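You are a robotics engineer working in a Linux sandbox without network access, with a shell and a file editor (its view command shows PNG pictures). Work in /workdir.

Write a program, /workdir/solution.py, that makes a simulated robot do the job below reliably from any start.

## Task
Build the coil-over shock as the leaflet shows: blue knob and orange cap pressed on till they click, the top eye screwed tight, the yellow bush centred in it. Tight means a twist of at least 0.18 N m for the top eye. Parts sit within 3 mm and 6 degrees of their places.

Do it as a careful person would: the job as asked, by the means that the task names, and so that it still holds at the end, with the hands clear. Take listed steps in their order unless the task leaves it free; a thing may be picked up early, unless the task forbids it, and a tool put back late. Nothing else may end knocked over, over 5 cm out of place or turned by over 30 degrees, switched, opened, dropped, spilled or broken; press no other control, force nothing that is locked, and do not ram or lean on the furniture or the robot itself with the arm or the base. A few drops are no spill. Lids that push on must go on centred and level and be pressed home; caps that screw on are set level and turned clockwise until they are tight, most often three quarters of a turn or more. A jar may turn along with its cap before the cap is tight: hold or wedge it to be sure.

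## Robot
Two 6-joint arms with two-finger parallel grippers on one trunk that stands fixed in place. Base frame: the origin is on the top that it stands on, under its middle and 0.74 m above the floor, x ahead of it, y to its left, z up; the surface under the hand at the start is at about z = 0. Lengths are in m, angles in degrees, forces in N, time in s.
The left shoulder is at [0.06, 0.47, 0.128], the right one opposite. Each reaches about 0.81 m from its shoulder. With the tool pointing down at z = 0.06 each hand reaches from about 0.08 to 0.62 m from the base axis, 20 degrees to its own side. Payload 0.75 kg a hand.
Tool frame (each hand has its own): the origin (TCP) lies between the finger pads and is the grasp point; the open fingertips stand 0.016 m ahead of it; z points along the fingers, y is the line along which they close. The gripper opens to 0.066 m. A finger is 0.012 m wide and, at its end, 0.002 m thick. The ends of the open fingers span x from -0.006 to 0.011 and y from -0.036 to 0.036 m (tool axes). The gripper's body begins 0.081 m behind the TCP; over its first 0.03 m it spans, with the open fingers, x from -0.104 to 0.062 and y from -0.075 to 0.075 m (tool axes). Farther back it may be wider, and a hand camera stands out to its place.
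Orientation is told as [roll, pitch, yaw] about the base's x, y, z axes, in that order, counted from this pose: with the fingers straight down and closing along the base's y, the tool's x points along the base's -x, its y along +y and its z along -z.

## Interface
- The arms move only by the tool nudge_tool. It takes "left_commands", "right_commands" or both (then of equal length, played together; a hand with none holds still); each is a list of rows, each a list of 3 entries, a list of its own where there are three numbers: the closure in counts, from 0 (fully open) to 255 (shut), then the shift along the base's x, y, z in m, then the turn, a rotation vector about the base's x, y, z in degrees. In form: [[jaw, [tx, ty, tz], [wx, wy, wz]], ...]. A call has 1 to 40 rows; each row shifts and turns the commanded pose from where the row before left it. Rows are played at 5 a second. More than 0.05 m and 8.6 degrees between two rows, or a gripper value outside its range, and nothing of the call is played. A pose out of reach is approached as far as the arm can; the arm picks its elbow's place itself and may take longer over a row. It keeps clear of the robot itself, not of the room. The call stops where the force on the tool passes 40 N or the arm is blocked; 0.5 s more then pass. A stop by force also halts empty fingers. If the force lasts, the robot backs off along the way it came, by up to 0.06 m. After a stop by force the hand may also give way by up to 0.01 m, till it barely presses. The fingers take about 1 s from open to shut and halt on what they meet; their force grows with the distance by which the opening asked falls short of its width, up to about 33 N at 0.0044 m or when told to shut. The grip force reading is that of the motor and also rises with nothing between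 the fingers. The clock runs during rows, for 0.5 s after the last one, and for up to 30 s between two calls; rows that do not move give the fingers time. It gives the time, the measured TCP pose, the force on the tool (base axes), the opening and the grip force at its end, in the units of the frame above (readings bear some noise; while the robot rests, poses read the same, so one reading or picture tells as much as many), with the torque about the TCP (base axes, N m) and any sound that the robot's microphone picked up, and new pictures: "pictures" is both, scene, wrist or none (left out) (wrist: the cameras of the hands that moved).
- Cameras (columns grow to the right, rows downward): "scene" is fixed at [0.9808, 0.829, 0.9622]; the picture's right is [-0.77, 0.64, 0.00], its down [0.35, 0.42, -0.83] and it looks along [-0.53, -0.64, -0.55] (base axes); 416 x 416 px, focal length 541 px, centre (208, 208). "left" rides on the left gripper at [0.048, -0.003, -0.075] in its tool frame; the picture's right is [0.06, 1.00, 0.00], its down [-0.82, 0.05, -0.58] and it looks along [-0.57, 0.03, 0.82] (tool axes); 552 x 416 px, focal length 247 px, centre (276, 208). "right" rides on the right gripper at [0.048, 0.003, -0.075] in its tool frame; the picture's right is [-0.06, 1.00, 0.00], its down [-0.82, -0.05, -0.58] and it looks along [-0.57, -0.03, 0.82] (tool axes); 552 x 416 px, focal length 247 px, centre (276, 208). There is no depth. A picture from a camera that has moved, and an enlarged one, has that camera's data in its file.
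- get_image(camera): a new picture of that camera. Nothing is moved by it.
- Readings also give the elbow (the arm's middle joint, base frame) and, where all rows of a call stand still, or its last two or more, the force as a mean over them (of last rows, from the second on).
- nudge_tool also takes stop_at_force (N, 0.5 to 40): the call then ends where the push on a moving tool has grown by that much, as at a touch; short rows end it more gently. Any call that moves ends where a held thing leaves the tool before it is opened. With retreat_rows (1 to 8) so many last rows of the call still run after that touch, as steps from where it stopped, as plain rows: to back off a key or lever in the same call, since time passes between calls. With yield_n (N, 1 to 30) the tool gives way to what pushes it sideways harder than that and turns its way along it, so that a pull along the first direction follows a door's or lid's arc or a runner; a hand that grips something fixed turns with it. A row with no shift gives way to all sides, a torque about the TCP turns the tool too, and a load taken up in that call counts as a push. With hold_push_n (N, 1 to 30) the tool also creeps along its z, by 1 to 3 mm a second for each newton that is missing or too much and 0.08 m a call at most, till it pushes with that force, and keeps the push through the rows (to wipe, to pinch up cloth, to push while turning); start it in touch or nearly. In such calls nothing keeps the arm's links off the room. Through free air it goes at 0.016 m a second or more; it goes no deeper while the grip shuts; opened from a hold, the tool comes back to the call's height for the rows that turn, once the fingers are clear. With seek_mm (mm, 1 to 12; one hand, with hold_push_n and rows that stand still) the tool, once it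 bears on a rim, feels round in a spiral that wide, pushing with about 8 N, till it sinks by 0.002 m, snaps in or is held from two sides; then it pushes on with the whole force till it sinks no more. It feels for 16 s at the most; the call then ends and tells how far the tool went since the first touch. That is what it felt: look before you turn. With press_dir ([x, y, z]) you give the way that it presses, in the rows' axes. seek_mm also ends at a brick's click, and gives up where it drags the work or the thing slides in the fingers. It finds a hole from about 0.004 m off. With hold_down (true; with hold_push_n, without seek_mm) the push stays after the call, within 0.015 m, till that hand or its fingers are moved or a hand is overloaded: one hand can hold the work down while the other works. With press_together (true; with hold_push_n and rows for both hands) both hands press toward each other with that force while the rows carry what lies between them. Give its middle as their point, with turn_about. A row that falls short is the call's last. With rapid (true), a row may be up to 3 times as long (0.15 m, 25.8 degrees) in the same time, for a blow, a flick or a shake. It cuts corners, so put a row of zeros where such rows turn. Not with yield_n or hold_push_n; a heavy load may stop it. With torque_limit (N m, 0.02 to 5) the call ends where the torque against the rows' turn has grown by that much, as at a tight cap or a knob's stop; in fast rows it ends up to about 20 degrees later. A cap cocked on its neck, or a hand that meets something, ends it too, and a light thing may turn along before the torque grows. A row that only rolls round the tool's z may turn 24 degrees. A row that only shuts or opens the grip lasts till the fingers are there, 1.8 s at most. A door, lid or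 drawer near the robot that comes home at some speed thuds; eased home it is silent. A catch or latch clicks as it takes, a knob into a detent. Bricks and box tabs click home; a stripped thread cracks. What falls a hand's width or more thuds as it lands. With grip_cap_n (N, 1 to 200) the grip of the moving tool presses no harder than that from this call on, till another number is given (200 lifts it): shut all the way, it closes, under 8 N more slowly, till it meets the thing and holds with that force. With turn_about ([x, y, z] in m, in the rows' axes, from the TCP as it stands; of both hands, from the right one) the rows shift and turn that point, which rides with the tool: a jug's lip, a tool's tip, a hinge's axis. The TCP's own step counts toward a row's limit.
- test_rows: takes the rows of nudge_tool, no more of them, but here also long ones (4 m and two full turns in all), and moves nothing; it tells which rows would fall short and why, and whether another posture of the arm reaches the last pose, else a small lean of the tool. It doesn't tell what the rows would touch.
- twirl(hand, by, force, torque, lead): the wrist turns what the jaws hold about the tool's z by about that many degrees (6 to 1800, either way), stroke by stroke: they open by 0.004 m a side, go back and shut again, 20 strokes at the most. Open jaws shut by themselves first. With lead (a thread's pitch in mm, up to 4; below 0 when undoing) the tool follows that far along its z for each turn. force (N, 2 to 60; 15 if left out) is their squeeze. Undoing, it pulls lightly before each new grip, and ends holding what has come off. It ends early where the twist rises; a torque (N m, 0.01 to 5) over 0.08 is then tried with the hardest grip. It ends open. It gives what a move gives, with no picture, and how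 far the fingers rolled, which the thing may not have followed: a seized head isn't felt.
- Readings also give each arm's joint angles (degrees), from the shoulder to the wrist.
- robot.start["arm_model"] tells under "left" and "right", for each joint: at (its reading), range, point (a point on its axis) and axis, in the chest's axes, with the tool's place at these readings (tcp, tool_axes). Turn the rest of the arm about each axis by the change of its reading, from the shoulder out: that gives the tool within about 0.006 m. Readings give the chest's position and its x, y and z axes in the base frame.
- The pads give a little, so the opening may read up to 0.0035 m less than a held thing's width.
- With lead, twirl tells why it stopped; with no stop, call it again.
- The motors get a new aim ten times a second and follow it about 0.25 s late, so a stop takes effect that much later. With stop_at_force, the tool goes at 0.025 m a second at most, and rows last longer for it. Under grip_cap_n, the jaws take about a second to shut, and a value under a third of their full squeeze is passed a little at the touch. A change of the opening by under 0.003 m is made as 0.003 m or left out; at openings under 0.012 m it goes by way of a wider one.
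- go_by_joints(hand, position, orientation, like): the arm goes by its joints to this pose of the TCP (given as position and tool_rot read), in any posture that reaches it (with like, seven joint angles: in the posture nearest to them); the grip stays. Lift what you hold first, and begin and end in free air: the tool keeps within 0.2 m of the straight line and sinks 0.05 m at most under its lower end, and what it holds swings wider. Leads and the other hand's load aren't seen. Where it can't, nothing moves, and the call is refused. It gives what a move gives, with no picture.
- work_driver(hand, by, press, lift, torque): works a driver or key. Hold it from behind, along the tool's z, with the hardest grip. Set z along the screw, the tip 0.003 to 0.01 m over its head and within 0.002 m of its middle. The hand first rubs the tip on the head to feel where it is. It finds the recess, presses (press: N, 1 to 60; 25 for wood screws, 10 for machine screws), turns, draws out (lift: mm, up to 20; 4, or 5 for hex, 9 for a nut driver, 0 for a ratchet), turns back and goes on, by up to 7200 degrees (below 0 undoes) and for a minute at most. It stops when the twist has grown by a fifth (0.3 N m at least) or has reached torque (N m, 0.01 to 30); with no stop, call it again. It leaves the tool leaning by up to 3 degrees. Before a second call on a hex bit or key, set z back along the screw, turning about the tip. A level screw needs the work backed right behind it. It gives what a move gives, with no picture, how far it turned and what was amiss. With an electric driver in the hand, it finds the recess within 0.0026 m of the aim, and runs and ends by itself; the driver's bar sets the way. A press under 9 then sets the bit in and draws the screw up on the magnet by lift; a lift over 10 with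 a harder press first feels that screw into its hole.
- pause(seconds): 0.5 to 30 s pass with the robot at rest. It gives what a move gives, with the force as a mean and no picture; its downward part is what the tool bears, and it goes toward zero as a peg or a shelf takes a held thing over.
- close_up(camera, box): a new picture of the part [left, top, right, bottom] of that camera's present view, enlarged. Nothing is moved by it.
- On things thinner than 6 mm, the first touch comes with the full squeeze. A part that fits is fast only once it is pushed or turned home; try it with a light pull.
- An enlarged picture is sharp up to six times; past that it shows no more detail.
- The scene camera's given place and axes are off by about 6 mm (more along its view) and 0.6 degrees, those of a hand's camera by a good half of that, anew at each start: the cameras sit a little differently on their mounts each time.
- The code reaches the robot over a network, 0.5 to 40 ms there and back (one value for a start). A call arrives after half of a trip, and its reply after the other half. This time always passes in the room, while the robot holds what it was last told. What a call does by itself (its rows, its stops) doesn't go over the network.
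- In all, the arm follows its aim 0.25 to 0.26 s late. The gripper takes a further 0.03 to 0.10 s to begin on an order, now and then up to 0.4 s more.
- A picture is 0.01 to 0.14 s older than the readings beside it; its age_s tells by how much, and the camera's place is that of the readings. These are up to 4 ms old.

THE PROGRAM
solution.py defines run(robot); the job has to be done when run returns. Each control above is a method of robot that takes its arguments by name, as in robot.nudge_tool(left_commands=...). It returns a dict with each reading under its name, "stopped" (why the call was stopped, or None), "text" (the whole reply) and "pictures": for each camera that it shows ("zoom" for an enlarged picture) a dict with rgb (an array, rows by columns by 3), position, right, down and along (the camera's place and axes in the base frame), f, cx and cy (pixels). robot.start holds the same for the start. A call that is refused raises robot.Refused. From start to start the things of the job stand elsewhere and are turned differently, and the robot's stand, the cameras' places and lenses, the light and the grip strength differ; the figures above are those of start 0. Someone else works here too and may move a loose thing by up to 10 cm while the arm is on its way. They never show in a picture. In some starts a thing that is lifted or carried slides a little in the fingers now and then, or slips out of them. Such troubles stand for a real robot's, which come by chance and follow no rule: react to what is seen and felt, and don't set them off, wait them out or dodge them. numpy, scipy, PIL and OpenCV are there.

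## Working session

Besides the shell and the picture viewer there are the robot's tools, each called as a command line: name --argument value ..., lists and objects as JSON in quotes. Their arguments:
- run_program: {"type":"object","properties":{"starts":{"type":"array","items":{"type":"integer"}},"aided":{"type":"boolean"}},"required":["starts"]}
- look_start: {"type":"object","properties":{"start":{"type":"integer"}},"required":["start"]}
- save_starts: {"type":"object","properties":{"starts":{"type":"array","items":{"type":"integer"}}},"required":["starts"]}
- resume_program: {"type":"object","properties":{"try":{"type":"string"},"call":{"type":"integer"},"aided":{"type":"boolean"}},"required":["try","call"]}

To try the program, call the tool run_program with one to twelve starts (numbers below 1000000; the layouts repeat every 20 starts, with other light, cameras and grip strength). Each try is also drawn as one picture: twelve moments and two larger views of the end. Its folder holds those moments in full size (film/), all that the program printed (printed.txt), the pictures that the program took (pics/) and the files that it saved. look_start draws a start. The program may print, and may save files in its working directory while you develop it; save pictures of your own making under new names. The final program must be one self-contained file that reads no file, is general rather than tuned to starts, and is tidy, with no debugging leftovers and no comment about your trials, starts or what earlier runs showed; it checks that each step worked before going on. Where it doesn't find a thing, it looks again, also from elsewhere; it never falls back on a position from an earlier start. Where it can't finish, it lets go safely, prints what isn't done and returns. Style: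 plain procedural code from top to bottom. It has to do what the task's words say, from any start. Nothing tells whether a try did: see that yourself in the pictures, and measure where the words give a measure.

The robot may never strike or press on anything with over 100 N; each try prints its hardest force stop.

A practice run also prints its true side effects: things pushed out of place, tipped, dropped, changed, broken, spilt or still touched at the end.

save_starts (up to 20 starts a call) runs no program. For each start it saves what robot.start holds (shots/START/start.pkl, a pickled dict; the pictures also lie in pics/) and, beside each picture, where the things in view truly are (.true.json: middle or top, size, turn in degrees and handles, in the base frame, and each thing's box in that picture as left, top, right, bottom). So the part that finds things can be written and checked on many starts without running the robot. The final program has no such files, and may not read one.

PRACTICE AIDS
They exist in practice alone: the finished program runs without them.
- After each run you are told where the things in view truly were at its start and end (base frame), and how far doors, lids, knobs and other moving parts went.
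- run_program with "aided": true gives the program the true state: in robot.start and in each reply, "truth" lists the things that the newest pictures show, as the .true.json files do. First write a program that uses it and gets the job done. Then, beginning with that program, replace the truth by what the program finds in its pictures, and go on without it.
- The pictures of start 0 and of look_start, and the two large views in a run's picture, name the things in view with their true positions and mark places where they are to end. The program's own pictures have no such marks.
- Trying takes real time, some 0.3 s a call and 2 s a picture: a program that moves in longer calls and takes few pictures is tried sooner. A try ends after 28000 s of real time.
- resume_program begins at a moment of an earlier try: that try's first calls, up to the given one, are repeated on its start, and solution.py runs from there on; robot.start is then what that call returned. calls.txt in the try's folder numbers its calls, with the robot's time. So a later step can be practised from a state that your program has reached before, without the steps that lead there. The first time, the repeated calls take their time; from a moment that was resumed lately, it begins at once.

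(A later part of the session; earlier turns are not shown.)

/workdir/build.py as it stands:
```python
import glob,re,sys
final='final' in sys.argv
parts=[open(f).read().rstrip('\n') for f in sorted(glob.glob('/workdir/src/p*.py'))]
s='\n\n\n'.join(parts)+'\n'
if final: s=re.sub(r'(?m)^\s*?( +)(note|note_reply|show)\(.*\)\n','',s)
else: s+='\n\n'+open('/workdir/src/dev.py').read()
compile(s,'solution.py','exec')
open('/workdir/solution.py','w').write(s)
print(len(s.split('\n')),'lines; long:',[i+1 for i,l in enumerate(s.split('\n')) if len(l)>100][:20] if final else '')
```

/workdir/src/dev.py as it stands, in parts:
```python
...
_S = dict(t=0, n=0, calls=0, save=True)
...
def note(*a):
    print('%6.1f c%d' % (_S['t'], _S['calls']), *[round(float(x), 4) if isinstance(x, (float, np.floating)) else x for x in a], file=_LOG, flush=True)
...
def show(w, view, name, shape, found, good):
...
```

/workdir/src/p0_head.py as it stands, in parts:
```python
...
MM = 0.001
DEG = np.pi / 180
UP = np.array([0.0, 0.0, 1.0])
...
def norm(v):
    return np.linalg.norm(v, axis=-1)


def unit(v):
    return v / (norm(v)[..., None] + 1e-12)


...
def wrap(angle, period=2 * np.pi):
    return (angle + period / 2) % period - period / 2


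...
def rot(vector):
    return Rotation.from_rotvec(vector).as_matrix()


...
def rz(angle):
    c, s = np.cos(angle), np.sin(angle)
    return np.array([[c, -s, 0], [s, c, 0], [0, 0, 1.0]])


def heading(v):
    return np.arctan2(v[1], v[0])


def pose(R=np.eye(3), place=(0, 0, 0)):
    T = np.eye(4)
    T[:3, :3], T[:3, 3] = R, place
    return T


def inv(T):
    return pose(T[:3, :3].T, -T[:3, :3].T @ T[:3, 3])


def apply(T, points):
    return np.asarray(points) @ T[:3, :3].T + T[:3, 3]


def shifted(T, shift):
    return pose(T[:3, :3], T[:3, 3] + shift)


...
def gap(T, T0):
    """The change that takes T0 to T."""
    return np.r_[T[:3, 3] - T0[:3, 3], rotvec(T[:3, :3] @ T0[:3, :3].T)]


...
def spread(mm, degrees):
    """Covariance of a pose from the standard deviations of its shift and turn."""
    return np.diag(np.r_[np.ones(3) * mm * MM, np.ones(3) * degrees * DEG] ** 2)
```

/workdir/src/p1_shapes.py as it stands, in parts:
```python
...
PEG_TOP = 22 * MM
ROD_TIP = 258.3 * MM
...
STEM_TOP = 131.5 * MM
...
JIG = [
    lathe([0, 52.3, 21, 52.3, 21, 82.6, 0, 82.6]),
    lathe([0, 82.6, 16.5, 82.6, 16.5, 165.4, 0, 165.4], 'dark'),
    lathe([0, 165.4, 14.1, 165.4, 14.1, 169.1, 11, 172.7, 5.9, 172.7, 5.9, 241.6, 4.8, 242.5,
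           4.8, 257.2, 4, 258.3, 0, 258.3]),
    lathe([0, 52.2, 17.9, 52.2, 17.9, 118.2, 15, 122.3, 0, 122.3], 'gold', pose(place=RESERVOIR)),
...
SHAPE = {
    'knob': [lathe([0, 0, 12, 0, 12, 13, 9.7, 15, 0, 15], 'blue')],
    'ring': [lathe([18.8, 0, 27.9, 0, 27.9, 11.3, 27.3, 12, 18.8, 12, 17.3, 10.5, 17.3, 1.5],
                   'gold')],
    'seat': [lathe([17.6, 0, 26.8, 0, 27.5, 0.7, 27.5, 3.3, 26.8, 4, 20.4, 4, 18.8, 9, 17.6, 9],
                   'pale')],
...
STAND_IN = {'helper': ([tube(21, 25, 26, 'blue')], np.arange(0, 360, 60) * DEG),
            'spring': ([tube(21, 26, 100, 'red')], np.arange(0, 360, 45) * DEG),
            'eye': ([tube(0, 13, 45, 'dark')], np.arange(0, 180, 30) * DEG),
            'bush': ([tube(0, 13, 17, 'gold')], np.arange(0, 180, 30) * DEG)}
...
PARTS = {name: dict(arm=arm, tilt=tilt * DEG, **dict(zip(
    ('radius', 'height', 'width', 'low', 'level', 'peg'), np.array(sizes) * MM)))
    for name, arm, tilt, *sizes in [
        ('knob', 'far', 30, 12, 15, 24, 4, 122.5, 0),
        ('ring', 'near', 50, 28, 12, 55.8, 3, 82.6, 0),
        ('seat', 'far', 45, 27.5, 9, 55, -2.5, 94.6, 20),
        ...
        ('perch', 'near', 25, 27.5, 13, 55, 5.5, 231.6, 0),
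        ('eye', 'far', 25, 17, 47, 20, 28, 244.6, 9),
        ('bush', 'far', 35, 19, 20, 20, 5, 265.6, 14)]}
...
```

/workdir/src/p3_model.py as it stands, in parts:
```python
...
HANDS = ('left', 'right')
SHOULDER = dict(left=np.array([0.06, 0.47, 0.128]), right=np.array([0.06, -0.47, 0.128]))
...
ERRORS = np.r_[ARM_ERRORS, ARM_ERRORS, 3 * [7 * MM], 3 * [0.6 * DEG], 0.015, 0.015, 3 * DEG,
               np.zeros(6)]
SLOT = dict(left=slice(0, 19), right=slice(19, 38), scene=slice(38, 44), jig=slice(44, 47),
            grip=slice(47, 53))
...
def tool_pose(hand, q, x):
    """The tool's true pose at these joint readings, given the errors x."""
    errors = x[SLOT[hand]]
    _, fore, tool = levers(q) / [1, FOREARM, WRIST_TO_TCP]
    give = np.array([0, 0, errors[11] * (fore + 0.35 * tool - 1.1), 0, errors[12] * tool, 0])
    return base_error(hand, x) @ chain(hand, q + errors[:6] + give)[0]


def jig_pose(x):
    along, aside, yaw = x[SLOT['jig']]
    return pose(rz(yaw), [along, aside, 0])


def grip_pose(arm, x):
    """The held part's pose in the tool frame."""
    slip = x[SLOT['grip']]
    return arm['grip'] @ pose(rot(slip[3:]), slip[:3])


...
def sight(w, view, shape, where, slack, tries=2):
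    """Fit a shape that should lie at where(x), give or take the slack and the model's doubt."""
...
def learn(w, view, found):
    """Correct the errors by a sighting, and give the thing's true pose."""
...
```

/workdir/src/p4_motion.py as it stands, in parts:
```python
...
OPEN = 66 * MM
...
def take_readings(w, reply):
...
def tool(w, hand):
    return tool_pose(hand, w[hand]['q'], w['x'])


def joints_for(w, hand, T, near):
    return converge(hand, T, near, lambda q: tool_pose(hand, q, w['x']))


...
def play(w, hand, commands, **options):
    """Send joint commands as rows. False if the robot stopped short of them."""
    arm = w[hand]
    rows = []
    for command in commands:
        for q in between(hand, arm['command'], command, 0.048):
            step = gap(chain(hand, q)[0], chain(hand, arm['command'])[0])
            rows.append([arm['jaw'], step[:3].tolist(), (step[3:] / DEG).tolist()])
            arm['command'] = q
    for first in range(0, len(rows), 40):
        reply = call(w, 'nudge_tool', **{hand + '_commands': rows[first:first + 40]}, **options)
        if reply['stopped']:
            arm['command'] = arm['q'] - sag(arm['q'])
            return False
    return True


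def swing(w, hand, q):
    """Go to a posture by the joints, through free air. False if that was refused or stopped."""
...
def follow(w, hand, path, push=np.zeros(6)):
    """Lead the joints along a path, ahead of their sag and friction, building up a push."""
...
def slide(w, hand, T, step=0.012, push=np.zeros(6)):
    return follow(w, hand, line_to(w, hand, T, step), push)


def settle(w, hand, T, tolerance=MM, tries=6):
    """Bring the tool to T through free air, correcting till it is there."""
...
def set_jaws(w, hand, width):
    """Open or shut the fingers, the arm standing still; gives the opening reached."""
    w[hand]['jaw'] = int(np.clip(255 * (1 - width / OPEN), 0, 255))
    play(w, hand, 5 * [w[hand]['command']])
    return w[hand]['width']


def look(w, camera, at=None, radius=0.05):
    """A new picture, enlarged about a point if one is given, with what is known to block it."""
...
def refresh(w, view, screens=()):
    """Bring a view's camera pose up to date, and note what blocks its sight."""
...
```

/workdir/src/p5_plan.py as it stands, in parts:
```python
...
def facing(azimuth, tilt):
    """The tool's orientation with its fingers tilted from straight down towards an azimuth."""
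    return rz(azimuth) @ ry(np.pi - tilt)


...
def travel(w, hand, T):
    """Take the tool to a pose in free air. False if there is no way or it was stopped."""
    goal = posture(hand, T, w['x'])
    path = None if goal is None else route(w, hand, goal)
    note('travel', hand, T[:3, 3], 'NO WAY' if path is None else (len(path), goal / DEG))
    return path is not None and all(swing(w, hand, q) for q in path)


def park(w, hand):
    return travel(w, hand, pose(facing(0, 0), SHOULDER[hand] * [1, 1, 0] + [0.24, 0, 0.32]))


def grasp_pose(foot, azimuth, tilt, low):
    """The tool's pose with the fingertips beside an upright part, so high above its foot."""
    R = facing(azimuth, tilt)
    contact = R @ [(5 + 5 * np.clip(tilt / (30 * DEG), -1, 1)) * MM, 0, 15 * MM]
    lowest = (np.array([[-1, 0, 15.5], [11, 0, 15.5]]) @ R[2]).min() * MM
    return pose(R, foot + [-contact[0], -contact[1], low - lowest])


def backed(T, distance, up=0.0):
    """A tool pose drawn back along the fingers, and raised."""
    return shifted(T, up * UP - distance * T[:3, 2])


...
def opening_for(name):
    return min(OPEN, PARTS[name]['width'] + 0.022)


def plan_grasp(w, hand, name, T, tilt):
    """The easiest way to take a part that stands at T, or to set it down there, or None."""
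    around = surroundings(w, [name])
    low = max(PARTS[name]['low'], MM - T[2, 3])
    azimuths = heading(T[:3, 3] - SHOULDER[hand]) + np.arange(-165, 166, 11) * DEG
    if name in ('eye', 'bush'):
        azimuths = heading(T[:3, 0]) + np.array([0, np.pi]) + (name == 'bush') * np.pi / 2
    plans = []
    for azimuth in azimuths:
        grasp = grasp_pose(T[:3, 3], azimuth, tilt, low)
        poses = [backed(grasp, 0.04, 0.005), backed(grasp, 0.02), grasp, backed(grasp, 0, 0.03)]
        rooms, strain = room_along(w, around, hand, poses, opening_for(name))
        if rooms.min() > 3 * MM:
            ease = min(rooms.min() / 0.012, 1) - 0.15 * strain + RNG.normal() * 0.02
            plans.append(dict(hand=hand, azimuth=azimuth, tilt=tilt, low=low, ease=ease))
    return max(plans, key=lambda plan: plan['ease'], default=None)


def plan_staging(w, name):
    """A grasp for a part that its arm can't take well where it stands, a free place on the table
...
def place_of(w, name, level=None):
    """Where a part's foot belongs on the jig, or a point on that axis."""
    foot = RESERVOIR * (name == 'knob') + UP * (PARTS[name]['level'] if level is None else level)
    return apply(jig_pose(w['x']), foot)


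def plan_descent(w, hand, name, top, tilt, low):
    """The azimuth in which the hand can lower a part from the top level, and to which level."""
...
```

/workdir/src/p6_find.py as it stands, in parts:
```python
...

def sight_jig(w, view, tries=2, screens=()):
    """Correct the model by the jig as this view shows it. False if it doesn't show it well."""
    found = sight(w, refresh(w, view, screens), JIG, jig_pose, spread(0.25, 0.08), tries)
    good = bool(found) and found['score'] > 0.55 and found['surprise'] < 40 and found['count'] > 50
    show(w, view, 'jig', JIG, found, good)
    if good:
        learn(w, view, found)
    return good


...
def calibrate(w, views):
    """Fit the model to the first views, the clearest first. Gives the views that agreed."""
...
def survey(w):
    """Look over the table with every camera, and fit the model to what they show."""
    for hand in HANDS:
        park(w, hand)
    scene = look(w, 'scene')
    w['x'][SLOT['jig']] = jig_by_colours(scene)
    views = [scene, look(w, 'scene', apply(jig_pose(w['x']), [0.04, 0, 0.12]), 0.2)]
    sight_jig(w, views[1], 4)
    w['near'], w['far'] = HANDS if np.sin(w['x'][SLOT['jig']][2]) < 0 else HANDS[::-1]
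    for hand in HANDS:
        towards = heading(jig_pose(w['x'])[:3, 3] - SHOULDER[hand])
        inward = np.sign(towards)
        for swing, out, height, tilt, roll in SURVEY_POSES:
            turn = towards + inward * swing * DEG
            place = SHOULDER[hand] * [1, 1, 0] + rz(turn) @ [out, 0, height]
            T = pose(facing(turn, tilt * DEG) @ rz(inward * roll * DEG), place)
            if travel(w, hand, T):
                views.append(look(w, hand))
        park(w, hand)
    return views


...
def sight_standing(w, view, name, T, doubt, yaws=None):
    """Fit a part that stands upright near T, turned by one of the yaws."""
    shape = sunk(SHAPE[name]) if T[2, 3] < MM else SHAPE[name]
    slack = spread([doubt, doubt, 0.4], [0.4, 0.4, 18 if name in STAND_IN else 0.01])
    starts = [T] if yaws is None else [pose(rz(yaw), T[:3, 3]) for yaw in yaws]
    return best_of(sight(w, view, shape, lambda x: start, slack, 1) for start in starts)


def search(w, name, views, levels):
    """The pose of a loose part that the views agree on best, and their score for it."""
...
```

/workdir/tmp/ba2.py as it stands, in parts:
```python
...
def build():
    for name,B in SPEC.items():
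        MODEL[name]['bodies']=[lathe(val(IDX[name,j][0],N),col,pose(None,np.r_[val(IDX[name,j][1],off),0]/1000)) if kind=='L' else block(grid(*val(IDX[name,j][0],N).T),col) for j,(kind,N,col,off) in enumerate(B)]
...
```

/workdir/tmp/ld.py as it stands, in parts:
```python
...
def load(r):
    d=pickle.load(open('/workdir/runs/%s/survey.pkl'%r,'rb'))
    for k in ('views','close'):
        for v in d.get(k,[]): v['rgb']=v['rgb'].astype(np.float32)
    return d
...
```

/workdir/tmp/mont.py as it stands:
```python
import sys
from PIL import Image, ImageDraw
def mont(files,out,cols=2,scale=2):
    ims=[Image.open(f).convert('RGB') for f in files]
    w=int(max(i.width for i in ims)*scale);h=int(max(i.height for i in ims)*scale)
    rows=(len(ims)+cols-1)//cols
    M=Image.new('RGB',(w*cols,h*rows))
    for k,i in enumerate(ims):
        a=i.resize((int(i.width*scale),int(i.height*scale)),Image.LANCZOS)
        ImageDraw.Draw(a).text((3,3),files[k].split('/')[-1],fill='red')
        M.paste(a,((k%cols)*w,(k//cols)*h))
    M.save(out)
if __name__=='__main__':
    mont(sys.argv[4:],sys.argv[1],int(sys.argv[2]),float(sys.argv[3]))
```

```bash
cd /workdir && cat > tmp/ed.py <<'E'
def sub(f,a,b,n=1):
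    p='/workdir/src/'+f; s=open(p).read(); assert a in s,(f,a); open(p,'w').write(s.replace(a,b) if n==0 else s.replace(a,b,n))
def cut(f,a,b,new):
    p='/workdir/src/'+f; s=open(p).read(); i=s.index(a); j=len(s) if b is None else s.index(b,i+1); open(p,'w').write(s[:i]+new+s[j:])
E
cat > src/p7_handle.py <<'E'
# ---------------------------------------------------------------------------------------------
# Taking parts, and setting them down
# ---------------------------------------------------------------------------------------------

def held_pose(w, hand, x=None):
    x = w['x'] if x is None else x
    return tool_pose(hand, w[hand]['q'], x) @ grip_pose(w[hand], x)


def loosen_grip(w, mm, degrees):
    """Allow for the held part's having moved in the fingers."""
    name = w['left']['held'] or w['right']['held']
    w['doubt'][SLOT['grip'], SLOT['grip']] += spread(mm, np.array([1, 1, name in STAND_IN]) * degrees)


def sight_held(w, hand, view):
    """Correct the grip by the held part as this view shows it. False if it doesn't show it."""
    name = w[hand]['held']
    refresh(w, view, screens(w))
    found = sight(w, view, SHAPE[name], lambda x: held_pose(w, hand, x), spread(0.2, 0.2), 3)
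    good = convincing(found)
    show(w, view, 'held ' + name, SHAPE[name], found, good)
    if good:
        learn(w, view, found)
    return good


def still_held(w, hand):
    return w[hand]['width'] > 0.45 * PARTS[w[hand]['held']]['width']


def let_go(w, hand):
    """Open the fingers and draw the hand back; gives where the part was left."""
    name, T = w[hand]['held'], held_pose(w, hand)
    set_jaws(w, hand, min(OPEN, w[hand]['width'] + 0.015))
    w[hand]['held'] = None
    slide(w, hand, backed(tool(w, hand), 0.04, 0.005), 0.008)
    return T


def pick(w, name, plan):
    """Look at a loose part from close by, take it and lift it. False if that failed."""
    hand, part = plan['hand'], PARTS[name]
    arm = w[hand]

    def grasp():
        T = w['loose'][name]
        azimuth = plan['azimuth']
        if name in ('eye', 'bush'):
            azimuth += wrap(heading(T[:3, 0]) - azimuth, np.pi / 2)
        return grasp_pose(T[:3, 3], azimuth, plan['tilt'], plan['low'])

    set_jaws(w, hand, opening_for(name))
    if not travel(w, hand, backed(grasp(), 0.04, 0.005)):
        return False
    for distance in (0.02, 0.004):
        if not look_closely(w, hand, name):
            return False
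        settle(w, hand, backed(grasp(), distance), 2 * MM if distance > 0.01 else 1.2 * MM)
    settle(w, hand, grasp(), tries=3)
    width = set_jaws(w, hand, 0)
    note('gripped', name, width, gap(tool(w, hand), grasp()) * [1e3, 1e3, 1e3, 57, 57, 57])
    if not 0.45 * part['width'] < width < part['width'] + 3 * MM:
        set_jaws(w, hand, opening_for(name))
        slide(w, hand, backed(grasp(), 0.04, 0.005))
        return False
    T = w['loose'].pop(name)
    arm['held'], arm['grip'], arm['plan'] = name, inv(tool(w, hand)) @ T, plan
    arm['grip'][1, 3] = 0
    w['x'][SLOT['grip']] = w['doubt'][SLOT['grip']] = w['doubt'][:, SLOT['grip']] = 0
    loosen_grip(w, 1.5, 2.5)
    slide(w, hand, backed(tool(w, hand), 0, 0.032), 0.006)
    return sight_held(w, hand, look(w, hand))


def carry_pose(w, hand, foot, azimuth):
    """The tool's pose that holds its part upright with its foot at a place."""
    grip = grip_pose(w[hand], w['x'])
    T = pose(facing(azimuth, w[hand]['plan']['tilt']))
    axis = (T @ grip)[:3, 2]
    T = pose(rot(unit(np.cross(axis, UP)) * np.arccos(min(axis[2], 1))) @ T[:3, :3])
    return shifted(T, foot - (T @ grip)[:3, 3])


def set_down(w, hand, spot, azimuth):
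    """Stand the held part on the table."""
    name = w[hand]['held']
    if not travel(w, hand, carry_pose(w, hand, spot + 0.03 * UP, azimuth)):
        return False
    loosen_grip(w, 1, 2)
    sight_held(w, hand, look(w, hand))
    settle(w, hand, carry_pose(w, hand, spot + 0.008 * UP, azimuth), 2 * MM)
    slide(w, hand, carry_pose(w, hand, spot - 0.002 * UP, azimuth), 0.003)
    T = let_go(w, hand)
    w['loose'][name] = pose(rz(heading(T[:3, 0])), T[:3, 3] * [1, 1, 0])
    return look_closely(w, hand, name)


def fetch(w, name):
    """Get a part into the hand that mounts it, at the tilt that this needs."""
    part = PARTS[name]
    hand = w[part['arm']]
    plan = plan_grasp(w, hand, name, w['loose'][name], part['tilt'])
    if not plan or plan['ease'] < 0.15:
        staging = plan_staging(w, name)
        note('staging', name, staging)
        if not staging:
            return False
        take, spot, put = staging
        if not (pick(w, name, take) and set_down(w, take['hand'], spot, put['azimuth'])):
            return False
        if take['hand'] != hand:
            park(w, take['hand'])
        plan = plan_grasp(w, hand, name, w['loose'][name], part['tilt'])
    note('plan', name, plan)
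    return bool(plan) and pick(w, name, plan)
E
cat > src/p8_mount.py <<'E'
# ---------------------------------------------------------------------------------------------
# Mounting the parts
# ---------------------------------------------------------------------------------------------

def observe(w, hand):
    """See how the held part and the jig stand to each other. False if the part isn't seen."""
    loosen_grip(w, 0.7, 1.5)
    view = look(w, hand)
    seen = sight_held(w, hand, view)
    sight_jig(w, view, 2, screens(w, jig=False))
    view = look(w, 'scene', held_pose(w, hand)[:3, 3] - 0.03 * UP, 0.09)
    sight_jig(w, view, 1, screens(w, jig=False))
    sight_held(w, hand, view)
    T = held_pose(w, hand)
    note('observed', (T[:3, 3] - place_of(w, w[hand]['held'], 0)) * 1e3, T[:2, 2] / DEG)
    return seen


def lower(w, hand, level, azimuth, step=0.008):
    """Lower the held part along its axis. Gives how far its foot stays above the level."""
    foot = place_of(w, w[hand]['held'], level)
    slide(w, hand, carry_pose(w, hand, foot, azimuth), step)
    miss = held_pose(w, hand)[:3, 3] - foot
    note('lowered', level, miss * 1e3)
    return miss[2]


def wiggle(w, hand, level, azimuth):
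    """Feel round in a spiral, bearing down lightly."""
    path = [w[hand]['q']]
    for turn in np.linspace(0, 2.5, 21):
        aside = rz(2 * np.pi * turn)[:, 0] * min(1 + turn, 2.5, 8 * (2.5 - turn)) * MM
        T = carry_pose(w, hand, place_of(w, w[hand]['held'], level) + aside, azimuth)
        path.append(joints_for(w, hand, T, path[-1]))
    follow(w, hand, path[1:])


def pass_ledge(w, hand, ledge, azimuth):
    """Get the held part over a place where the post widens."""
    name = w[hand]['held']
    for _ in range(4):
        above = place_of(w, name, ledge + 4 * MM)
        settle(w, hand, carry_pose(w, hand, above, azimuth), 1.5 * MM)
        if not observe(w, hand):
            return False
        settle(w, hand, carry_pose(w, hand, above, azimuth), 0.7 * MM)
        if lower(w, hand, ledge - 4 * MM, azimuth, 0.002) > 2 * MM:
            wiggle(w, hand, ledge - 4 * MM, azimuth)
        observe(w, hand)
        if held_pose(w, hand)[2, 3] < ledge - 1.5 * MM:
            return True
    return False


def press(w, hand, direction):
    """Push harder and harder till something clicks."""
    clicks, q = w['clicks'], w[hand]['q']
    for force in (8, 14, 20, 26, 32):
        follow(w, hand, 3 * [q], np.r_[force * direction, 0, 0, 0])
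        note('pressed', force, tool(w, hand)[:3, 3] * 1e3)
        if w['clicks'] > clicks:
            break
    follow(w, hand, 3 * [w[hand]['q']])
    return w['clicks'] > clicks


def thread_on(w, name):
    """Lower the held part over the post or the stem to its place, and leave it there."""
    part = PARTS[name]
    hand = w[part['arm']]
    top = STEM_TOP if name == 'knob' else ROD_TIP
    plan = w[hand]['plan']
    azimuth, end = plan_descent(w, hand, name, top + 0.02, plan['tilt'], plan['low'])
    note('descent', name, azimuth, end)
    if azimuth is None or not travel(w, hand, carry_pose(w, hand, place_of(w, name, top + 0.02), azimuth)):
        return False
    if not observe(w, hand):
        return False
    for ledge in LEDGES[name]:
        if not pass_ledge(w, hand, ledge, azimuth):
            return False
    lower(w, hand, end + 0.006, azimuth)
    lower(w, hand, end, azimuth, 0.002)
    if name in ('knob', 'cap'):
        press(w, hand, -UP)
    T = let_go(w, hand)
    w['mounted'][name] = pose(rz(heading(T[:3, 0])), place_of(w, name))
    return check_mounted(w, hand, name)


LEDGES = dict(knob=[STEM_TOP], ring=[0.1655], seat=[0.1655], helper=[0.1655], coupler=[0.1655],
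              cap=[ROD_TIP - 0.006], packer=[ROD_TIP], cone=[ROD_TIP], spring=[0.18], perch=[ROD_TIP], eye=[ROD_TIP])


def check_mounted(w, hand, name):
    for camera in (hand, 'scene'):
        T = w['mounted'][name]
        view = look(w, camera, *([T[:3, 3], 0.08] if camera == 'scene' else []))
        refresh(w, view, screens(w, but=[name]))
        slack = spread([1, 1, 3], [2, 2, 15 if name in STAND_IN else 0.01])
        found = sight(w, view, SHAPE[name], lambda x: T, slack, 3)
        show(w, view, 'mounted ' + name, SHAPE[name], found, convincing(found))
    return True
E
cat > src/p9_run.py <<'E'
def new_state(robot):
    w = dict(robot=robot, x=np.zeros(len(ERRORS)), doubt=np.diag(ERRORS ** 2), views={}, clicks=0,
             white={camera: np.array([150.0, 168, 175]) for camera in HANDS + ('scene',)},
             loose={}, mounted={}, pegs={}, leaflet=0.15)
    for hand in HANDS:
        w[hand] = dict(jaw=0, bias=np.zeros(6), held=None)
    take_readings(w, robot.start)
    return w


def assemble(w):
    for name in PARTS:
        if name in w['mounted']:
            continue
        note_step(w, name)
        if name == 'eye':
            return
        hand = w[PARTS[name]['arm']]
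        park(w, HANDS[hand == 'left'])
        if not (fetch(w, name) and thread_on(w, name)):
            print('Not done:', name)
            return


def run(robot):
    w = new_state(robot)
    find_parts(w, calibrate(w, survey(w)))
    assemble(w)
E
python3 - <<'E'
exec(open('/workdir/tmp/ed.py').read())
sub('p1_shapes.py',"('eye', 'far', 25, 17, 47, 20,","('eye', 'far', 35, 17, 47, 32,")
sub('p5_plan.py',"""heading(T[:3, 0]) + np.array([0, np.pi]) + (name == 'bush') * np.pi / 2""","""heading(T[:3, 0]) + np.array([90, 270] + [0, 180] * (name == 'eye')) * DEG""")
sub('p5_plan.py','''def park(w, hand):
    return travel(w, hand, pose(facing(0, 0), SHOULDER[hand] * [1, 1, 0] + [0.24, 0, 0.32]))''','''def park(w, hand):
    T = pose(facing(0, 0), SHOULDER[hand] * [1, 1, 0] + [0.24, 0, 0.32])
    return norm(tool(w, hand)[:3, 3] - T[:3, 3]) < 0.03 or travel(w, hand, T)''')
sub('p6_find.py','''def sight_jig(w, view, tries=2, screens=()):''','''def screens(w, jig=True, but=()):
    """The shapes and poses of what is on the jig, and of the jig itself or else the held part."""
    found = [(SHAPE[name], T) for name, T in w['mounted'].items() if name not in but]
    if jig:
        return found + [(JIG, jig_pose(w['x']))]
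    return found + [(SHAPE[w[hand]['held']], held_pose(w, hand)) for hand in HANDS if w[hand]['held']]


def convincing(found):
    return bool(found) and found['score'] > 0.42 and found['surprise'] < 30 and found['count'] > 20


def sight_jig(w, view, tries=2, hiding=()):''')
sub('p6_find.py',"refresh(w, view, screens), JIG","refresh(w, view, hiding), JIG")
sub('p6_find.py',"""    for hand in HANDS:
        park(w, hand)
    scene""","""    for hand in HANDS:
        swing(w, hand, w[hand]['q'])
        park(w, hand)
    scene""")
s=open('/workdir/src/p6_find.py').read()
s+='''

def find_parts(w, views):
    """Find all the loose parts, the most striking first, and how far off the leaflet must be."""
    views = [refresh(w, view, screens(w)) for view in views]
    for name in ('spring', 'cap', 'packer', 'ring', 'helper', 'knob', 'bush', 'cone', 'coupler',
                 'eye', 'perch', 'seat'):
        T, score = search(w, name, views, [PEG_TOP if PARTS[name]['peg'] else 0])
        note('found', name, score, T is not None and T[:3, 3] * 1e3)
        if score > 0.9:
            w['loose'][name] = T
            if PARTS[name]['peg']:
                w['pegs'][name] = T[:2, 3]
    feet = apply(inv(jig_pose(w['x'])), [T[:3, 3] for T in w['loose'].values()])
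    w['leaflet'] = max(0.15, feet[:, 1].max() + 0.06)


def look_closely(w, hand, name):
    """Bring a loose part's pose up to date with the hand's camera. False if it isn't there."""
    T = w['loose'][name]
    view = refresh(w, look(w, hand), screens(w))
    yaws = heading(T[:3, 0]) + STAND_IN[name][1] if name in ('helper', 'spring') else None
    found = sight_standing(w, view, name, T, 4, yaws)
    show(w, view, name, SHAPE[name], found, convincing(found))
    if convincing(found):
        seen = learn(w, view, found)
        w['loose'][name] = pose(rz(heading(seen[:3, 0])), [*seen[:2, 3], T[2, 3]])
    return convincing(found)
'''
open('/workdir/src/p6_find.py','w').write(s)
sub('p4_motion.py',"""        if reply['stopped']:
            arm['command']""","""        if reply['stopped'] or 'out of reach' in reply['text']:
            arm['command']""")
s=open('/workdir/src/dev.py').read()
s+='''import pickle as _pickle
def note_step(w, name):
    note('======== STEP', name)
    d = {k: v for k, v in w.items() if k != 'robot'}
    d['views'] = {c: dict(v, layers={}, rgb=v['rgb'].astype(np.uint8)) for c, v in w['views'].items()}
    _pickle.dump((d, dict(_S)), open('state_%s_%d.pkl' % (name, _S['calls']), 'wb'))
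_run = run
def run(robot):
    f = '/workdir/resume.txt'
    if robot.start.get('time_s', 0) > 0 and _os.path.exists(f):
        w, s = _pickle.load(open(open(f).read().strip(), 'rb')); _S.update(s)
        w['robot'] = robot; take_readings(w, robot.start)
        return assemble(w)
    _run(robot)
'''
open('/workdir/src/dev.py','w').write(s)
s=open('/workdir/build.py').read().replace("(note|note_reply|show)","(note|note_\\w+|show)"); open('/workdir/build.py','w').write(s)
E
python3 build.py
```

```text
1544 lines; long: 
```

run_program --starts '[10]'

```text
start 10: the program crashed; ended at 0 s after 0 calls; force stops 0; side effects: none; picture: runs/015_start10/film.png
truly, at the start (base frame, m): preload ring middle [0.255, -0.313, 0.006], turned 120.0 degrees; thrust seat middle [0.072, 0.159, 0.027], turned 93.0 degrees; helper spring middle [0.141, -0.196, 0.014], turned 124.0 degrees; spring coupler middle [0.233, 0.272, 0.009], turned 73.0 degrees; travel packer middle [0.148, 0.163, 0.025], turned 93.0 degrees; bump cone middle [0.192, -0.404, 0.015], turned 76.0 degrees; main spring middle [0.053, -0.286, 0.051], turned 54.0 degrees; top perch middle [0.283, -0.181, 0.007], turned 87.0 degrees; eye bush middle [0.132, 0.262, 0.032], turned 93.0 degrees; body cap middle [0.237, 0.025, 0.006], turned 117.0 degrees; top eye middle [0.052, 0.258, 0.046], turned 93.0 degrees; adjuster knob middle [0.141, -0.297, 0.008], turned 75.0 degrees
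truly, at the end (base frame, m): preload ring middle [0.255, -0.313, 0.006], turned 120.0 degrees; thrust seat middle [0.072, 0.159, 0.027], turned 93.0 degrees; helper spring middle [0.141, -0.196, 0.014], turned 124.0 degrees; spring coupler middle [0.233, 0.272, 0.009], turned 73.0 degrees; travel packer middle [0.148, 0.163, 0.025], turned 93.0 degrees; bump cone middle [0.192, -0.404, 0.015], turned 76.0 degrees; main spring middle [0.053, -0.286, 0.051], turned 54.0 degrees; top perch middle [0.283, -0.181, 0.007], turned 87.0 degrees; eye bush middle [0.132, 0.262, 0.032], turned 93.0 degrees; body cap middle [0.237, 0.025, 0.006], turned 117.0 degrees; top eye middle [0.052, 0.258, 0.046], turned 93.0 degrees; adjuster knob middle [0.141, -0.297, 0.008], turned 75.0 degrees
Traceback (most recent call last):
  File "solution.py", line 1543, in run
    _run(robot)
    ~~~~^^^^^^^
  File "solution.py", line 1501, in run
    find_parts(w, calibrate(w, survey(w)))
                               ~~~~~~^^^
  File "solution.py", line 1138, in survey
    swing(w, hand, w[hand]['q'])
    ^^^^^
UnboundLocalError: cannot access local variable 'swing' where it is not associated with a value
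```

```bash
cd /workdir && sed -i 's/for swing, out, height/for aside, out, height/; s/inward \* swing \* DEG/inward * aside * DEG/' src/p6_find.py && cat >> build.py <<'E'
import ast,builtins
tree=ast.parse(s); top={n.name for n in tree.body if isinstance(n,ast.FunctionDef)}
glob_=set(top)|{x.id for n in tree.body if not isinstance(n,ast.FunctionDef) for x in ast.walk(n) if isinstance(x,ast.Name) and isinstance(x.ctx,ast.Store)}|{(a.asname or a.name) for n in tree.body if isinstance(n,(ast.Import,ast.ImportFrom)) for a in n.names}|set(dir(builtins))
used={x.id for x in ast.walk(tree) if isinstance(x,ast.Name) and isinstance(x.ctx,ast.Load)}
for f in tree.body:
    if isinstance(f,ast.FunctionDef):
        loc={x.id for x in ast.walk(f) if isinstance(x,ast.Name) and isinstance(x.ctx,ast.Store)}|{a.arg for a in ast.walk(f) if isinstance(a,ast.arg)}|{x.name for x in ast.walk(f) if isinstance(x,(ast.FunctionDef,ast.ExceptHandler)) and x is not f}
        called={x.func.id for x in ast.walk(f) if isinstance(x,ast.Call) and isinstance(x.func,ast.Name)}
        if loc&top&called: print('SHADOW',f.name,loc&top&called)
        und={x.id for x in ast.walk(f) if isinstance(x,ast.Name)}-loc-glob_
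        if und: print('UNDEFINED',f.name,und)
if final: print('unused:',(glob_-set(dir(builtins)))-used)
E
python3 build.py
```

```text
1544 lines; long: 
```

run_program --starts '[10]'

```text
start 10: the program ran to its end; ended at 226 s after 188 calls; force stops 0; side effects: none; picture: runs/016_start10/film.png
truly, at the start (base frame, m): preload ring middle [0.255, -0.313, 0.006], turned 120.0 degrees; thrust seat middle [0.072, 0.159, 0.027], turned 93.0 degrees; helper spring middle [0.141, -0.196, 0.014], turned 124.0 degrees; spring coupler middle [0.233, 0.272, 0.009], turned 73.0 degrees; travel packer middle [0.148, 0.163, 0.025], turned 93.0 degrees; bump cone middle [0.192, -0.404, 0.015], turned 76.0 degrees; main spring middle [0.053, -0.286, 0.051], turned 54.0 degrees; top perch middle [0.283, -0.181, 0.007], turned 87.0 degrees; eye bush middle [0.132, 0.262, 0.032], turned 93.0 degrees; body cap middle [0.237, 0.025, 0.006], turned 117.0 degrees; top eye middle [0.052, 0.258, 0.046], turned 93.0 degrees; adjuster knob middle [0.141, -0.297, 0.008], turned 75.0 degrees
truly, at the end (base frame, m): preload ring middle [0.13, -0.09, 0.088], turned 30.0 degrees; thrust seat middle [0.13, -0.09, 0.099], turned -165.0 degrees; helper spring middle [0.141, -0.204, 0.014], turned 124.0 degrees; spring coupler middle [0.233, 0.272, 0.009], turned 73.0 degrees; travel packer middle [0.148, 0.163, 0.025], turned 93.0 degrees; bump cone middle [0.192, -0.404, 0.015], turned 76.0 degrees; main spring middle [0.053, -0.286, 0.051], turned 54.0 degrees; top perch middle [0.283, -0.181, 0.007], turned 87.0 degrees; eye bush middle [0.132, 0.263, 0.032], turned 93.0 degrees; body cap middle [0.237, 0.025, 0.006], turned 117.0 degrees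; top eye middle [0.052, 0.259, 0.046], turned 93.0 degrees; adjuster knob middle [0.13, -0.005, 0.131], turned -43.0 degrees; leaflet middle [-0.185, 0.032, 0.133], turned 86.0 degrees; spring board middle [0.099, 0.211, 0.014], turned 93.0 degrees
Not done: helper
```

```bash
cd /workdir && sed -n '/STEP knob/,$p' runs/016_start10/log.txt | grep -v settle | sed 's/np.float64//g; s/  */ /g' | cut -c1-150
```

```text
 24.6 c30 ======== STEP knob
 24.6 c30 staging knob ({'hand': 'right', 'azimuth': (3.039420393430669), 'tilt': (0.4363323129985824), 'low': (0.004), 'ease': (0.7711577453065311)},
 54.3 c31 travel right [ 0.16 -0.3 0.06] (3, array([ 42.39, -9.63, 138.55, 18.65, 69.7 , -145.48]))
 58.4 c35 see#46 right knob OK sc0.87 rk1.60 su0.4 n110 [ 2.31 2.31 0.09 -0.01 -0.06 0.04]
 59.8 c37 see#47 right knob OK sc0.82 rk1.55 su0.6 n138 [ 1.37 0.78 0.54 -0.04 -0.06 -0.01]
 64.3 c40 gripped knob 0.0231 [-0.61 -0.07 -0.57 -0.17 0.13 0.25]
 66.2 c42 see#48 right held knob OK sc0.76 rk1.41 su2.2 n146 [-1.41 1.33 -0.55 -0.1 1.69 0. ]
 66.2 c42 travel right [ 0.27 -0.06 0.05] (5, array([ 63.52, 14.5 , 109.43, -1.76, 33.09, -2.77]))
 72.1 c48 see#49 right held knob OK sc0.79 rk1.47 su1.4 n132 [-0.53 1.09 -0.37 -0.15 -0.26 0. ]
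 78.7 c53 see#50 right knob OK sc0.88 rk1.62 su0.4 n113 [-1.09 -2.14 -0.29 -0.08 0.05 -0.02]
 78.7 c53 travel right [ 0.3 -0.47 0.32] (2, array([ 0.78, -20.4 , 92.8 , -0.52, 107.61, -3.53]))
 81.7 c55 plan knob {'hand': 'left', 'azimuth': (-1.1945076896586062), 'tilt': 0.5235987755982988, 'low': (0.004), 'ease': (0.9893325617273248)}
 83.7 c56 travel left [ 0.26 -0.04 0.06] (2, array([-70.11, 25.03, 91.67, 2.49, 32.1 , -3.44]))
 86.7 c59 see#51 left knob OK sc0.84 rk1.58 su1.1 n111 [ 1.59 2.17 -1.06 0.1 0.02 0.02]
 88.3 c61 see#52 left knob OK sc0.80 rk1.51 su0.4 n128 [ 1.36 0.96 -0.45 0.12 0. 0.01]
 96.0 c68 gripped knob 0.0229 [ 0.92 -1.66 1.6 -0.14 -0. -0.04]
 98.0 c70 see#53 left held knob OK sc0.79 rk1.45 su6.4 n122 [ 1.53 -3.49 -0.19 -1.01 -0.33 0. ]
 98.0 c70 descent knob -1.4195 0.1239
 98.0 c70 travel left [ 0.13 -0. 0.18] (3, array([-82.76, 5.44, 97.54, 2.54, 46.79, -3.38]))
 101.8 c74 see#54 left held knob OK sc0.77 rk1.44 su0.3 n124 [ 0.24 -0.05 0.23 -0.7 -0.02 -0. ]
 101.8 c74 see#55 left jig OK sc0.78 rk1.23 su5.1 n385 [ 1.74 0.62 -1.51 0.27 -0.08 -0.09]
 101.8 c75 see#56 scene jig OK sc0.69 rk1.19 su0.3 n851 [ 0.34 0.32 0.27 0.05 -0.07 0.02]
 101.8 c75 see#57 scene held knob OK sc0.57 rk1.02 su2.4 n101 [-0.74 0.65 0.53 0.07 -0.04 0.04]
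 101.8 c75 observed [ -1.22 -0.98 152.78] [-0.13 0.61]
 103.3 c77 see#58 left held knob OK sc0.76 rk1.43 su0.3 n123 [-0.21 -0.13 -0.34 -0.25 0.02 -0. ]
 103.3 c77 see#59 left jig OK sc0.80 rk1.29 su3.4 n328 [-1.01 0.11 0.12 0.04 0.03 -0.01]
 103.3 c78 see#60 scene jig OK sc0.70 rk1.20 su0.2 n905 [ 0.21 0.12 0.06 0.02 0.01 -0.02]
 103.3 c78 see#61 scene held knob OK sc0.59 rk1.03 su0.5 n101 [-0.27 0.12 0.24 -0.03 0.06 0.01]
 103.3 c78 observed [ -0.1 -0.18 135.91] [-0.05 0.48]
 105.5 c79 lowered 0.1275 [-0.2 -0.22 0.42]
 105.5 c80 see#62 left held knob OK sc0.81 rk1.49 su0.5 n125 [ 0.53 -0.06 0.04 0.32 -0.1 -0. ]
 105.5 c80 see#63 left jig OK sc0.83 rk1.34 su0.4 n325 [-0.05 -0.09 0.18 0.04 -0.01 0. ]
 105.5 c81 see#64 scene jig OK sc0.71 rk1.21 su0.2 n880 [ 0.18 0.12 0.05 0.01 0.01 -0.02]
 105.5 c81 see#65 scene held knob OK sc0.59 rk1.04 su0.4 n103 [-0.21 0.12 0.17 -0.23 0.05 0. ]
 105.5 c81 observed [ 0.15 -0.07 128. ] [0.04 0.01]
 106.8 c82 lowered 0.1299 [ 0.81 -1.77 2.36]
 108.5 c83 lowered 0.1239 [-0.02 -0.56 0.99]
 109.9 c84 pressed 8 [132.88 -5.03 148.46]
 111.2 c85 pressed 14 [132.58 -3.76 147.61]
 112.5 c86 pressed 20 [131.74 -0.26 144.2 ]
 113.8 c87 pressed 26 [131.52 3.15 139.94]
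 115.1 c88 pressed 32 [131.42 3.64 139.78]
 120.1 c92 see#66 left mounted knob OK sc0.86 rk1.55 su0.7 n113 [ 0.2 -0.14 1.34 -1.38 -0.11 -0. ]
 120.1 c93 see#67 scene mounted knob OK sc0.86 rk1.59 su0.3 n103 [-0.53 -0.24 1.22 -0.44 0.31 0.01]
 120.1 c93 ======== STEP ring
 120.1 c93 travel left [0.3 0.47 0.32] (2, array([ -1.88, -20.49, 93.03, 3.05, 106.81, -3.89]))
 123.3 c95 plan ring {'hand': 'right', 'azimuth': (2.9702283264054357), 'tilt': 0.8726646259971648, 'low': (0.003), 'ease': (0.7599600230485809)}
 125.4 c96 travel right [ 0.29 -0.32 0.05] (4, array([ 18.4 , 23.62, 106.96, 20.48, 95.53, -162.79]))
 130.3 c101 see#68 right ring OK sc0.62 rk1.19 su12.2 n297 [ 3.18 -0.63 -3.2 -0.08 -0.27 0.11]
 132.7 c104 see#69 right ring OK sc0.62 rk1.16 su2.3 n326 [-0.77 0.5 -0.82 -0.14 -0.25 0.02]
 136.6 c107 gripped ring 0.0548 [-0.27 -0.44 0.16 -0.1 -0.05 0.13]
 138.5 c109 see#70 right held ring OK sc0.74 rk1.27 su1.9 n348 [-1.16 1.45 -0.9 -0.47 0.12 0. ]
 138.5 c109 descent ring 1.3817 0.0826
 138.5 c109 travel right [ 0.13 -0.1 0.3 ] (6, array([ 80.65, -24.63, 114.26, -2.65, 40.9 , -2.3 ]))
 146.1 c116 see#71 right held ring OK sc0.73 rk1.26 su2.1 n348 [-1.03 0.11 0.36 -0.1 -0.33 0. ]
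 146.1 c116 see#72 right jig NO sc0.59 rk0.92 su1.8 n36 [-1.16 -0.66 -0.95 -0.03 0.08 0.02]
 146.1 c117 see#73 scene jig OK sc0.72 rk1.15 su0.2 n277 [ 0.11 -0.01 -0.01 0.01 0.02 0. ]
 146.1 c117 see#74 scene held ring OK sc0.73 rk1.26 su3.2 n347 [-0.85 -0.38 1.38 0.32 0.13 0.02]
 146.1 c117 observed [ -1.04 2.7 277.95] [-0.26 0.56]
 149.1 c119 see#75 right held ring OK sc0.74 rk1.24 su0.6 n309 [ 0.21 0.23 -0.51 0.33 -0.08 0. ]
 149.1 c119 see#76 right jig OK sc0.72 rk1.19 su2.1 n217 [-0.86 -0.98 -0.42 -0.01 -0.05 0.18]
 149.1 c120 see#77 scene jig OK sc0.72 rk1.22 su0.2 n555 [ 0.11 0.02 -0.03 -0. -0.01 -0. ]
 149.1 c120 see#78 scene held ring OK sc0.76 rk1.30 su3.0 n322 [ 0.14 -0.91 0.2 -0.07 0. -0.03]
 149.1 c120 observed [ 0.47 0.63 169.04] [ 0.07 -0.1 ]
 151.1 c121 lowered 0.1615 [-0.16 0.86 -0.57]
 151.1 c122 see#79 right held ring OK sc0.75 rk1.25 su0.4 n305 [-0.06 0.4 0.21 0.14 0.03 -0. ]
 151.1 c122 see#80 right jig OK sc0.74 rk1.22 su0.7 n260 [-0.03 0.16 0.19 0.1 -0.01 0.01]
 151.1 c123 see#81 scene jig OK sc0.71 rk1.20 su0.3 n624 [ 0.08 -0.04 -0.03 -0.02 -0.02 -0.02]
 151.1 c123 see#82 scene held ring OK sc0.74 rk1.30 su1.9 n305 [ 0.1 -0.59 0.21 0. -0.01 -0.01]
 151.1 c123 observed [ -0.1 0.78 161.18] [0.06 0.17]
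 154.3 c124 lowered 0.0886 [1.22 0.28 0.67]
 156.0 c125 lowered 0.0826 [0.55 0.67 0.24]
 159.7 c128 see#83 right mounted ring OK sc0.78 rk1.39 su0.5 n197 [-0.92 0.86 -0.38 -0.01 0.19 -0. ]
 159.7 c129 see#84 scene mounted ring OK sc0.79 rk1.45 su0.1 n250 [-0.57 -0.13 -0.25 0.09 -0.14 0. ]
 159.7 c129 ======== STEP seat
 159.7 c129 travel right [ 0.3 -0.47 0.32] (6, array([ 0.6 , -20.09, 93.08, -0.73, 107.36, -3.87]))
 167.1 c135 plan seat {'hand': 'left', 'azimuth': (-3.2508745800975287), 'tilt': 0.7853981633974483, 'low': (-0.0025), 'ease': (0.3465073672731174)}
 169.2 c136 travel left [0.11 0.16 0.07] (3, array([-61.97, 16.27, 111.64, -32.54, 83.06, 136.62]))
 173.2 c140 see#85 left seat OK sc0.56 rk1.01 su2.2 n327 [-0.09 -3.78 -0.84 -0.2 0.2 0.04]
 174.6 c142 see#86 left seat OK sc0.56 rk0.98 su0.8 n364 [ 0.75 0.33 0.21 -0.17 0.33 -0.02]
 181.3 c148 gripped seat 0.0536 [-0.12 1.94 -0.35 0.05 0.11 -0.15]
 183.2 c150 see#87 left held seat OK sc0.71 rk1.20 su0.8 n373 [-0.76 -1.03 0.35 -0.38 0.35 -0. ]
 183.2 c150 descent seat -1.4414 0.1133
 183.2 c150 travel left [ 0.13 -0.09 0.29] (5, array([-83.8 , 11.77, 72.74, 2.15, 49.74, -3.27]))
 189.9 c156 see#88 left held seat OK sc0.77 rk1.33 su12.2 n346 [-1.12 0.76 -0.73 4.4 0.74 0.01]
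 189.9 c156 see#89 left jig NO sc0.60 rk0.95 su2.6 n40 [ 1.69 0.54 -0.04 0.02 -0.07 0.07]
 189.9 c157 see#90 scene jig OK sc0.71 rk1.15 su0.2 n275 [ 0.09 -0. -0.02 0.01 0.02 -0. ]
 189.9 c157 see#91 scene held seat OK sc0.50 rk0.75 su2.8 n334 [-0.56 -0.16 0.96 -0.02 0.16 -0.03]
 189.9 c157 observed [ 0.11 -2.8 268.22] [ 0.84 -5.77]
 192.8 c159 see#92 left held seat OK sc0.76 rk1.36 su0.5 n328 [-0.31 -0.39 -0.17 -0.28 -0.1 0. ]
 192.8 c159 see#93 left jig OK sc0.77 rk1.26 su2.1 n142 [-0.29 0.59 -0.11 0.01 -0.07 -0.04]
 192.8 c160 see#94 scene jig OK sc0.64 rk1.11 su0.2 n466 [ 0.02 0.06 0.04 0.02 0.03 -0.01]
 192.8 c160 see#95 scene held seat NO sc0.32 rk0.46 su5.4 n341 [ 0.51 0.14 -0.77 -0.31 -0.23 0.04]
 192.8 c160 observed [ -1.05 -0.16 169.47] [-0.18 0.5 ]
 197.6 c164 lowered 0.1615 [0.15 0.62 0.66]
 197.6 c165 see#96 left held seat OK sc0.76 rk1.38 su0.4 n321 [ 0.45 0.03 0.08 0.08 -0.13 0.01]
 197.6 c165 see#97 left jig OK sc0.75 rk1.23 su0.7 n180 [ 0.07 0.32 0.21 0.02 -0. 0. ]
 197.6 c166 see#98 scene jig OK sc0.61 rk1.05 su0.1 n552 [ 0.04 -0.03 0.03 -0.01 0.02 0. ]
 197.6 c166 see#99 scene held seat NO sc0.31 rk0.45 su6.0 n328 [ 0.29 0.45 -0.84 -0.27 -0.17 0.02]
 197.6 c166 observed [ 0.52 0.5 162.12] [-0.31 0.13]
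 200.1 c167 lowered 0.1193 [-0.61 0.15 2.04]
 201.8 c168 lowered 0.1133 [-0.48 0.18 -0.17]
 205.4 c171 see#100 left mounted seat OK sc0.68 rk1.17 su0.9 n224 [-0.23 -1.28 -0.65 -0.94 -0.2 0.01]
 205.4 c172 see#101 scene mounted seat OK sc0.73 rk1.28 su0.6 n295 [ 0.23 -0.06 -0.98 0.09 -1.42 0. ]
 205.4 c172 ======== STEP helper
 205.4 c172 travel left [0.3 0.47 0.32] (4, array([ -1.86, -20.36, 93.16, 3.14, 106.77, -3.84]))
 211.2 c176 plan helper {'hand': 'right', 'azimuth': (3.1920276934786154), 'tilt': 0.7853981633974483, 'low': (0.01), 'ease': (0.7259192455530801)}
 212.9 c177 travel right [ 0.18 -0.19 0.06] (3, array([ 48.28, 18.23, 111.57, 28.96, 86.44, -150.73]))
 217.0 c181 see#102 right helper OK sc0.80 rk1.46 su0.8 n483 [ 0.91 3.4 -0.11 -0.03 0.03 4.24]
 219.0 c183 see#103 right helper OK sc0.77 rk1.40 su0.5 n488 [ 0.65 -0.44 0.07 -0.25 0.1 -5.66]
 223.5 c186 gripped helper 0.0512 [-0.43 -0.9 -0.69 -0.09 -0.17 0.12]
 225.9 c187 REPLY nudge_tool stopped in row 7 (right hand): the held thing left the tool; the commanded pose is now the measured one stopped in row 7 
 225.9 c188 see#104 right held helper NO sc0.35 rk0.35 su55.3 n365 [ 3.7 -5.69 -8.82 1.84 2.55 0.94]
```

```bash
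cd /workdir && R=runs/016_start10; python3 tmp/mont.py tmp/a.png 3 0.75 $R/see/0{58,62,66,67,75,79,92,96}_*.jpg $R/see/104*.jpg; sed -n 84,90p $R/calls.txt; ls $R
```

```text
84 109.9 s nudge_tool
85 111.2 s nudge_tool
86 112.5 s nudge_tool
87 113.8 s nudge_tool
88 115.1 s nudge_tool
89 116.5 s nudge_tool
90 118.2 s nudge_tool
calls.txt
film
film.png
log.txt
pics
printed.txt
see
solution.py
state_helper_172.pkl
state_knob_30.pkl
state_ring_93.pkl
state_seat_129.pkl
```

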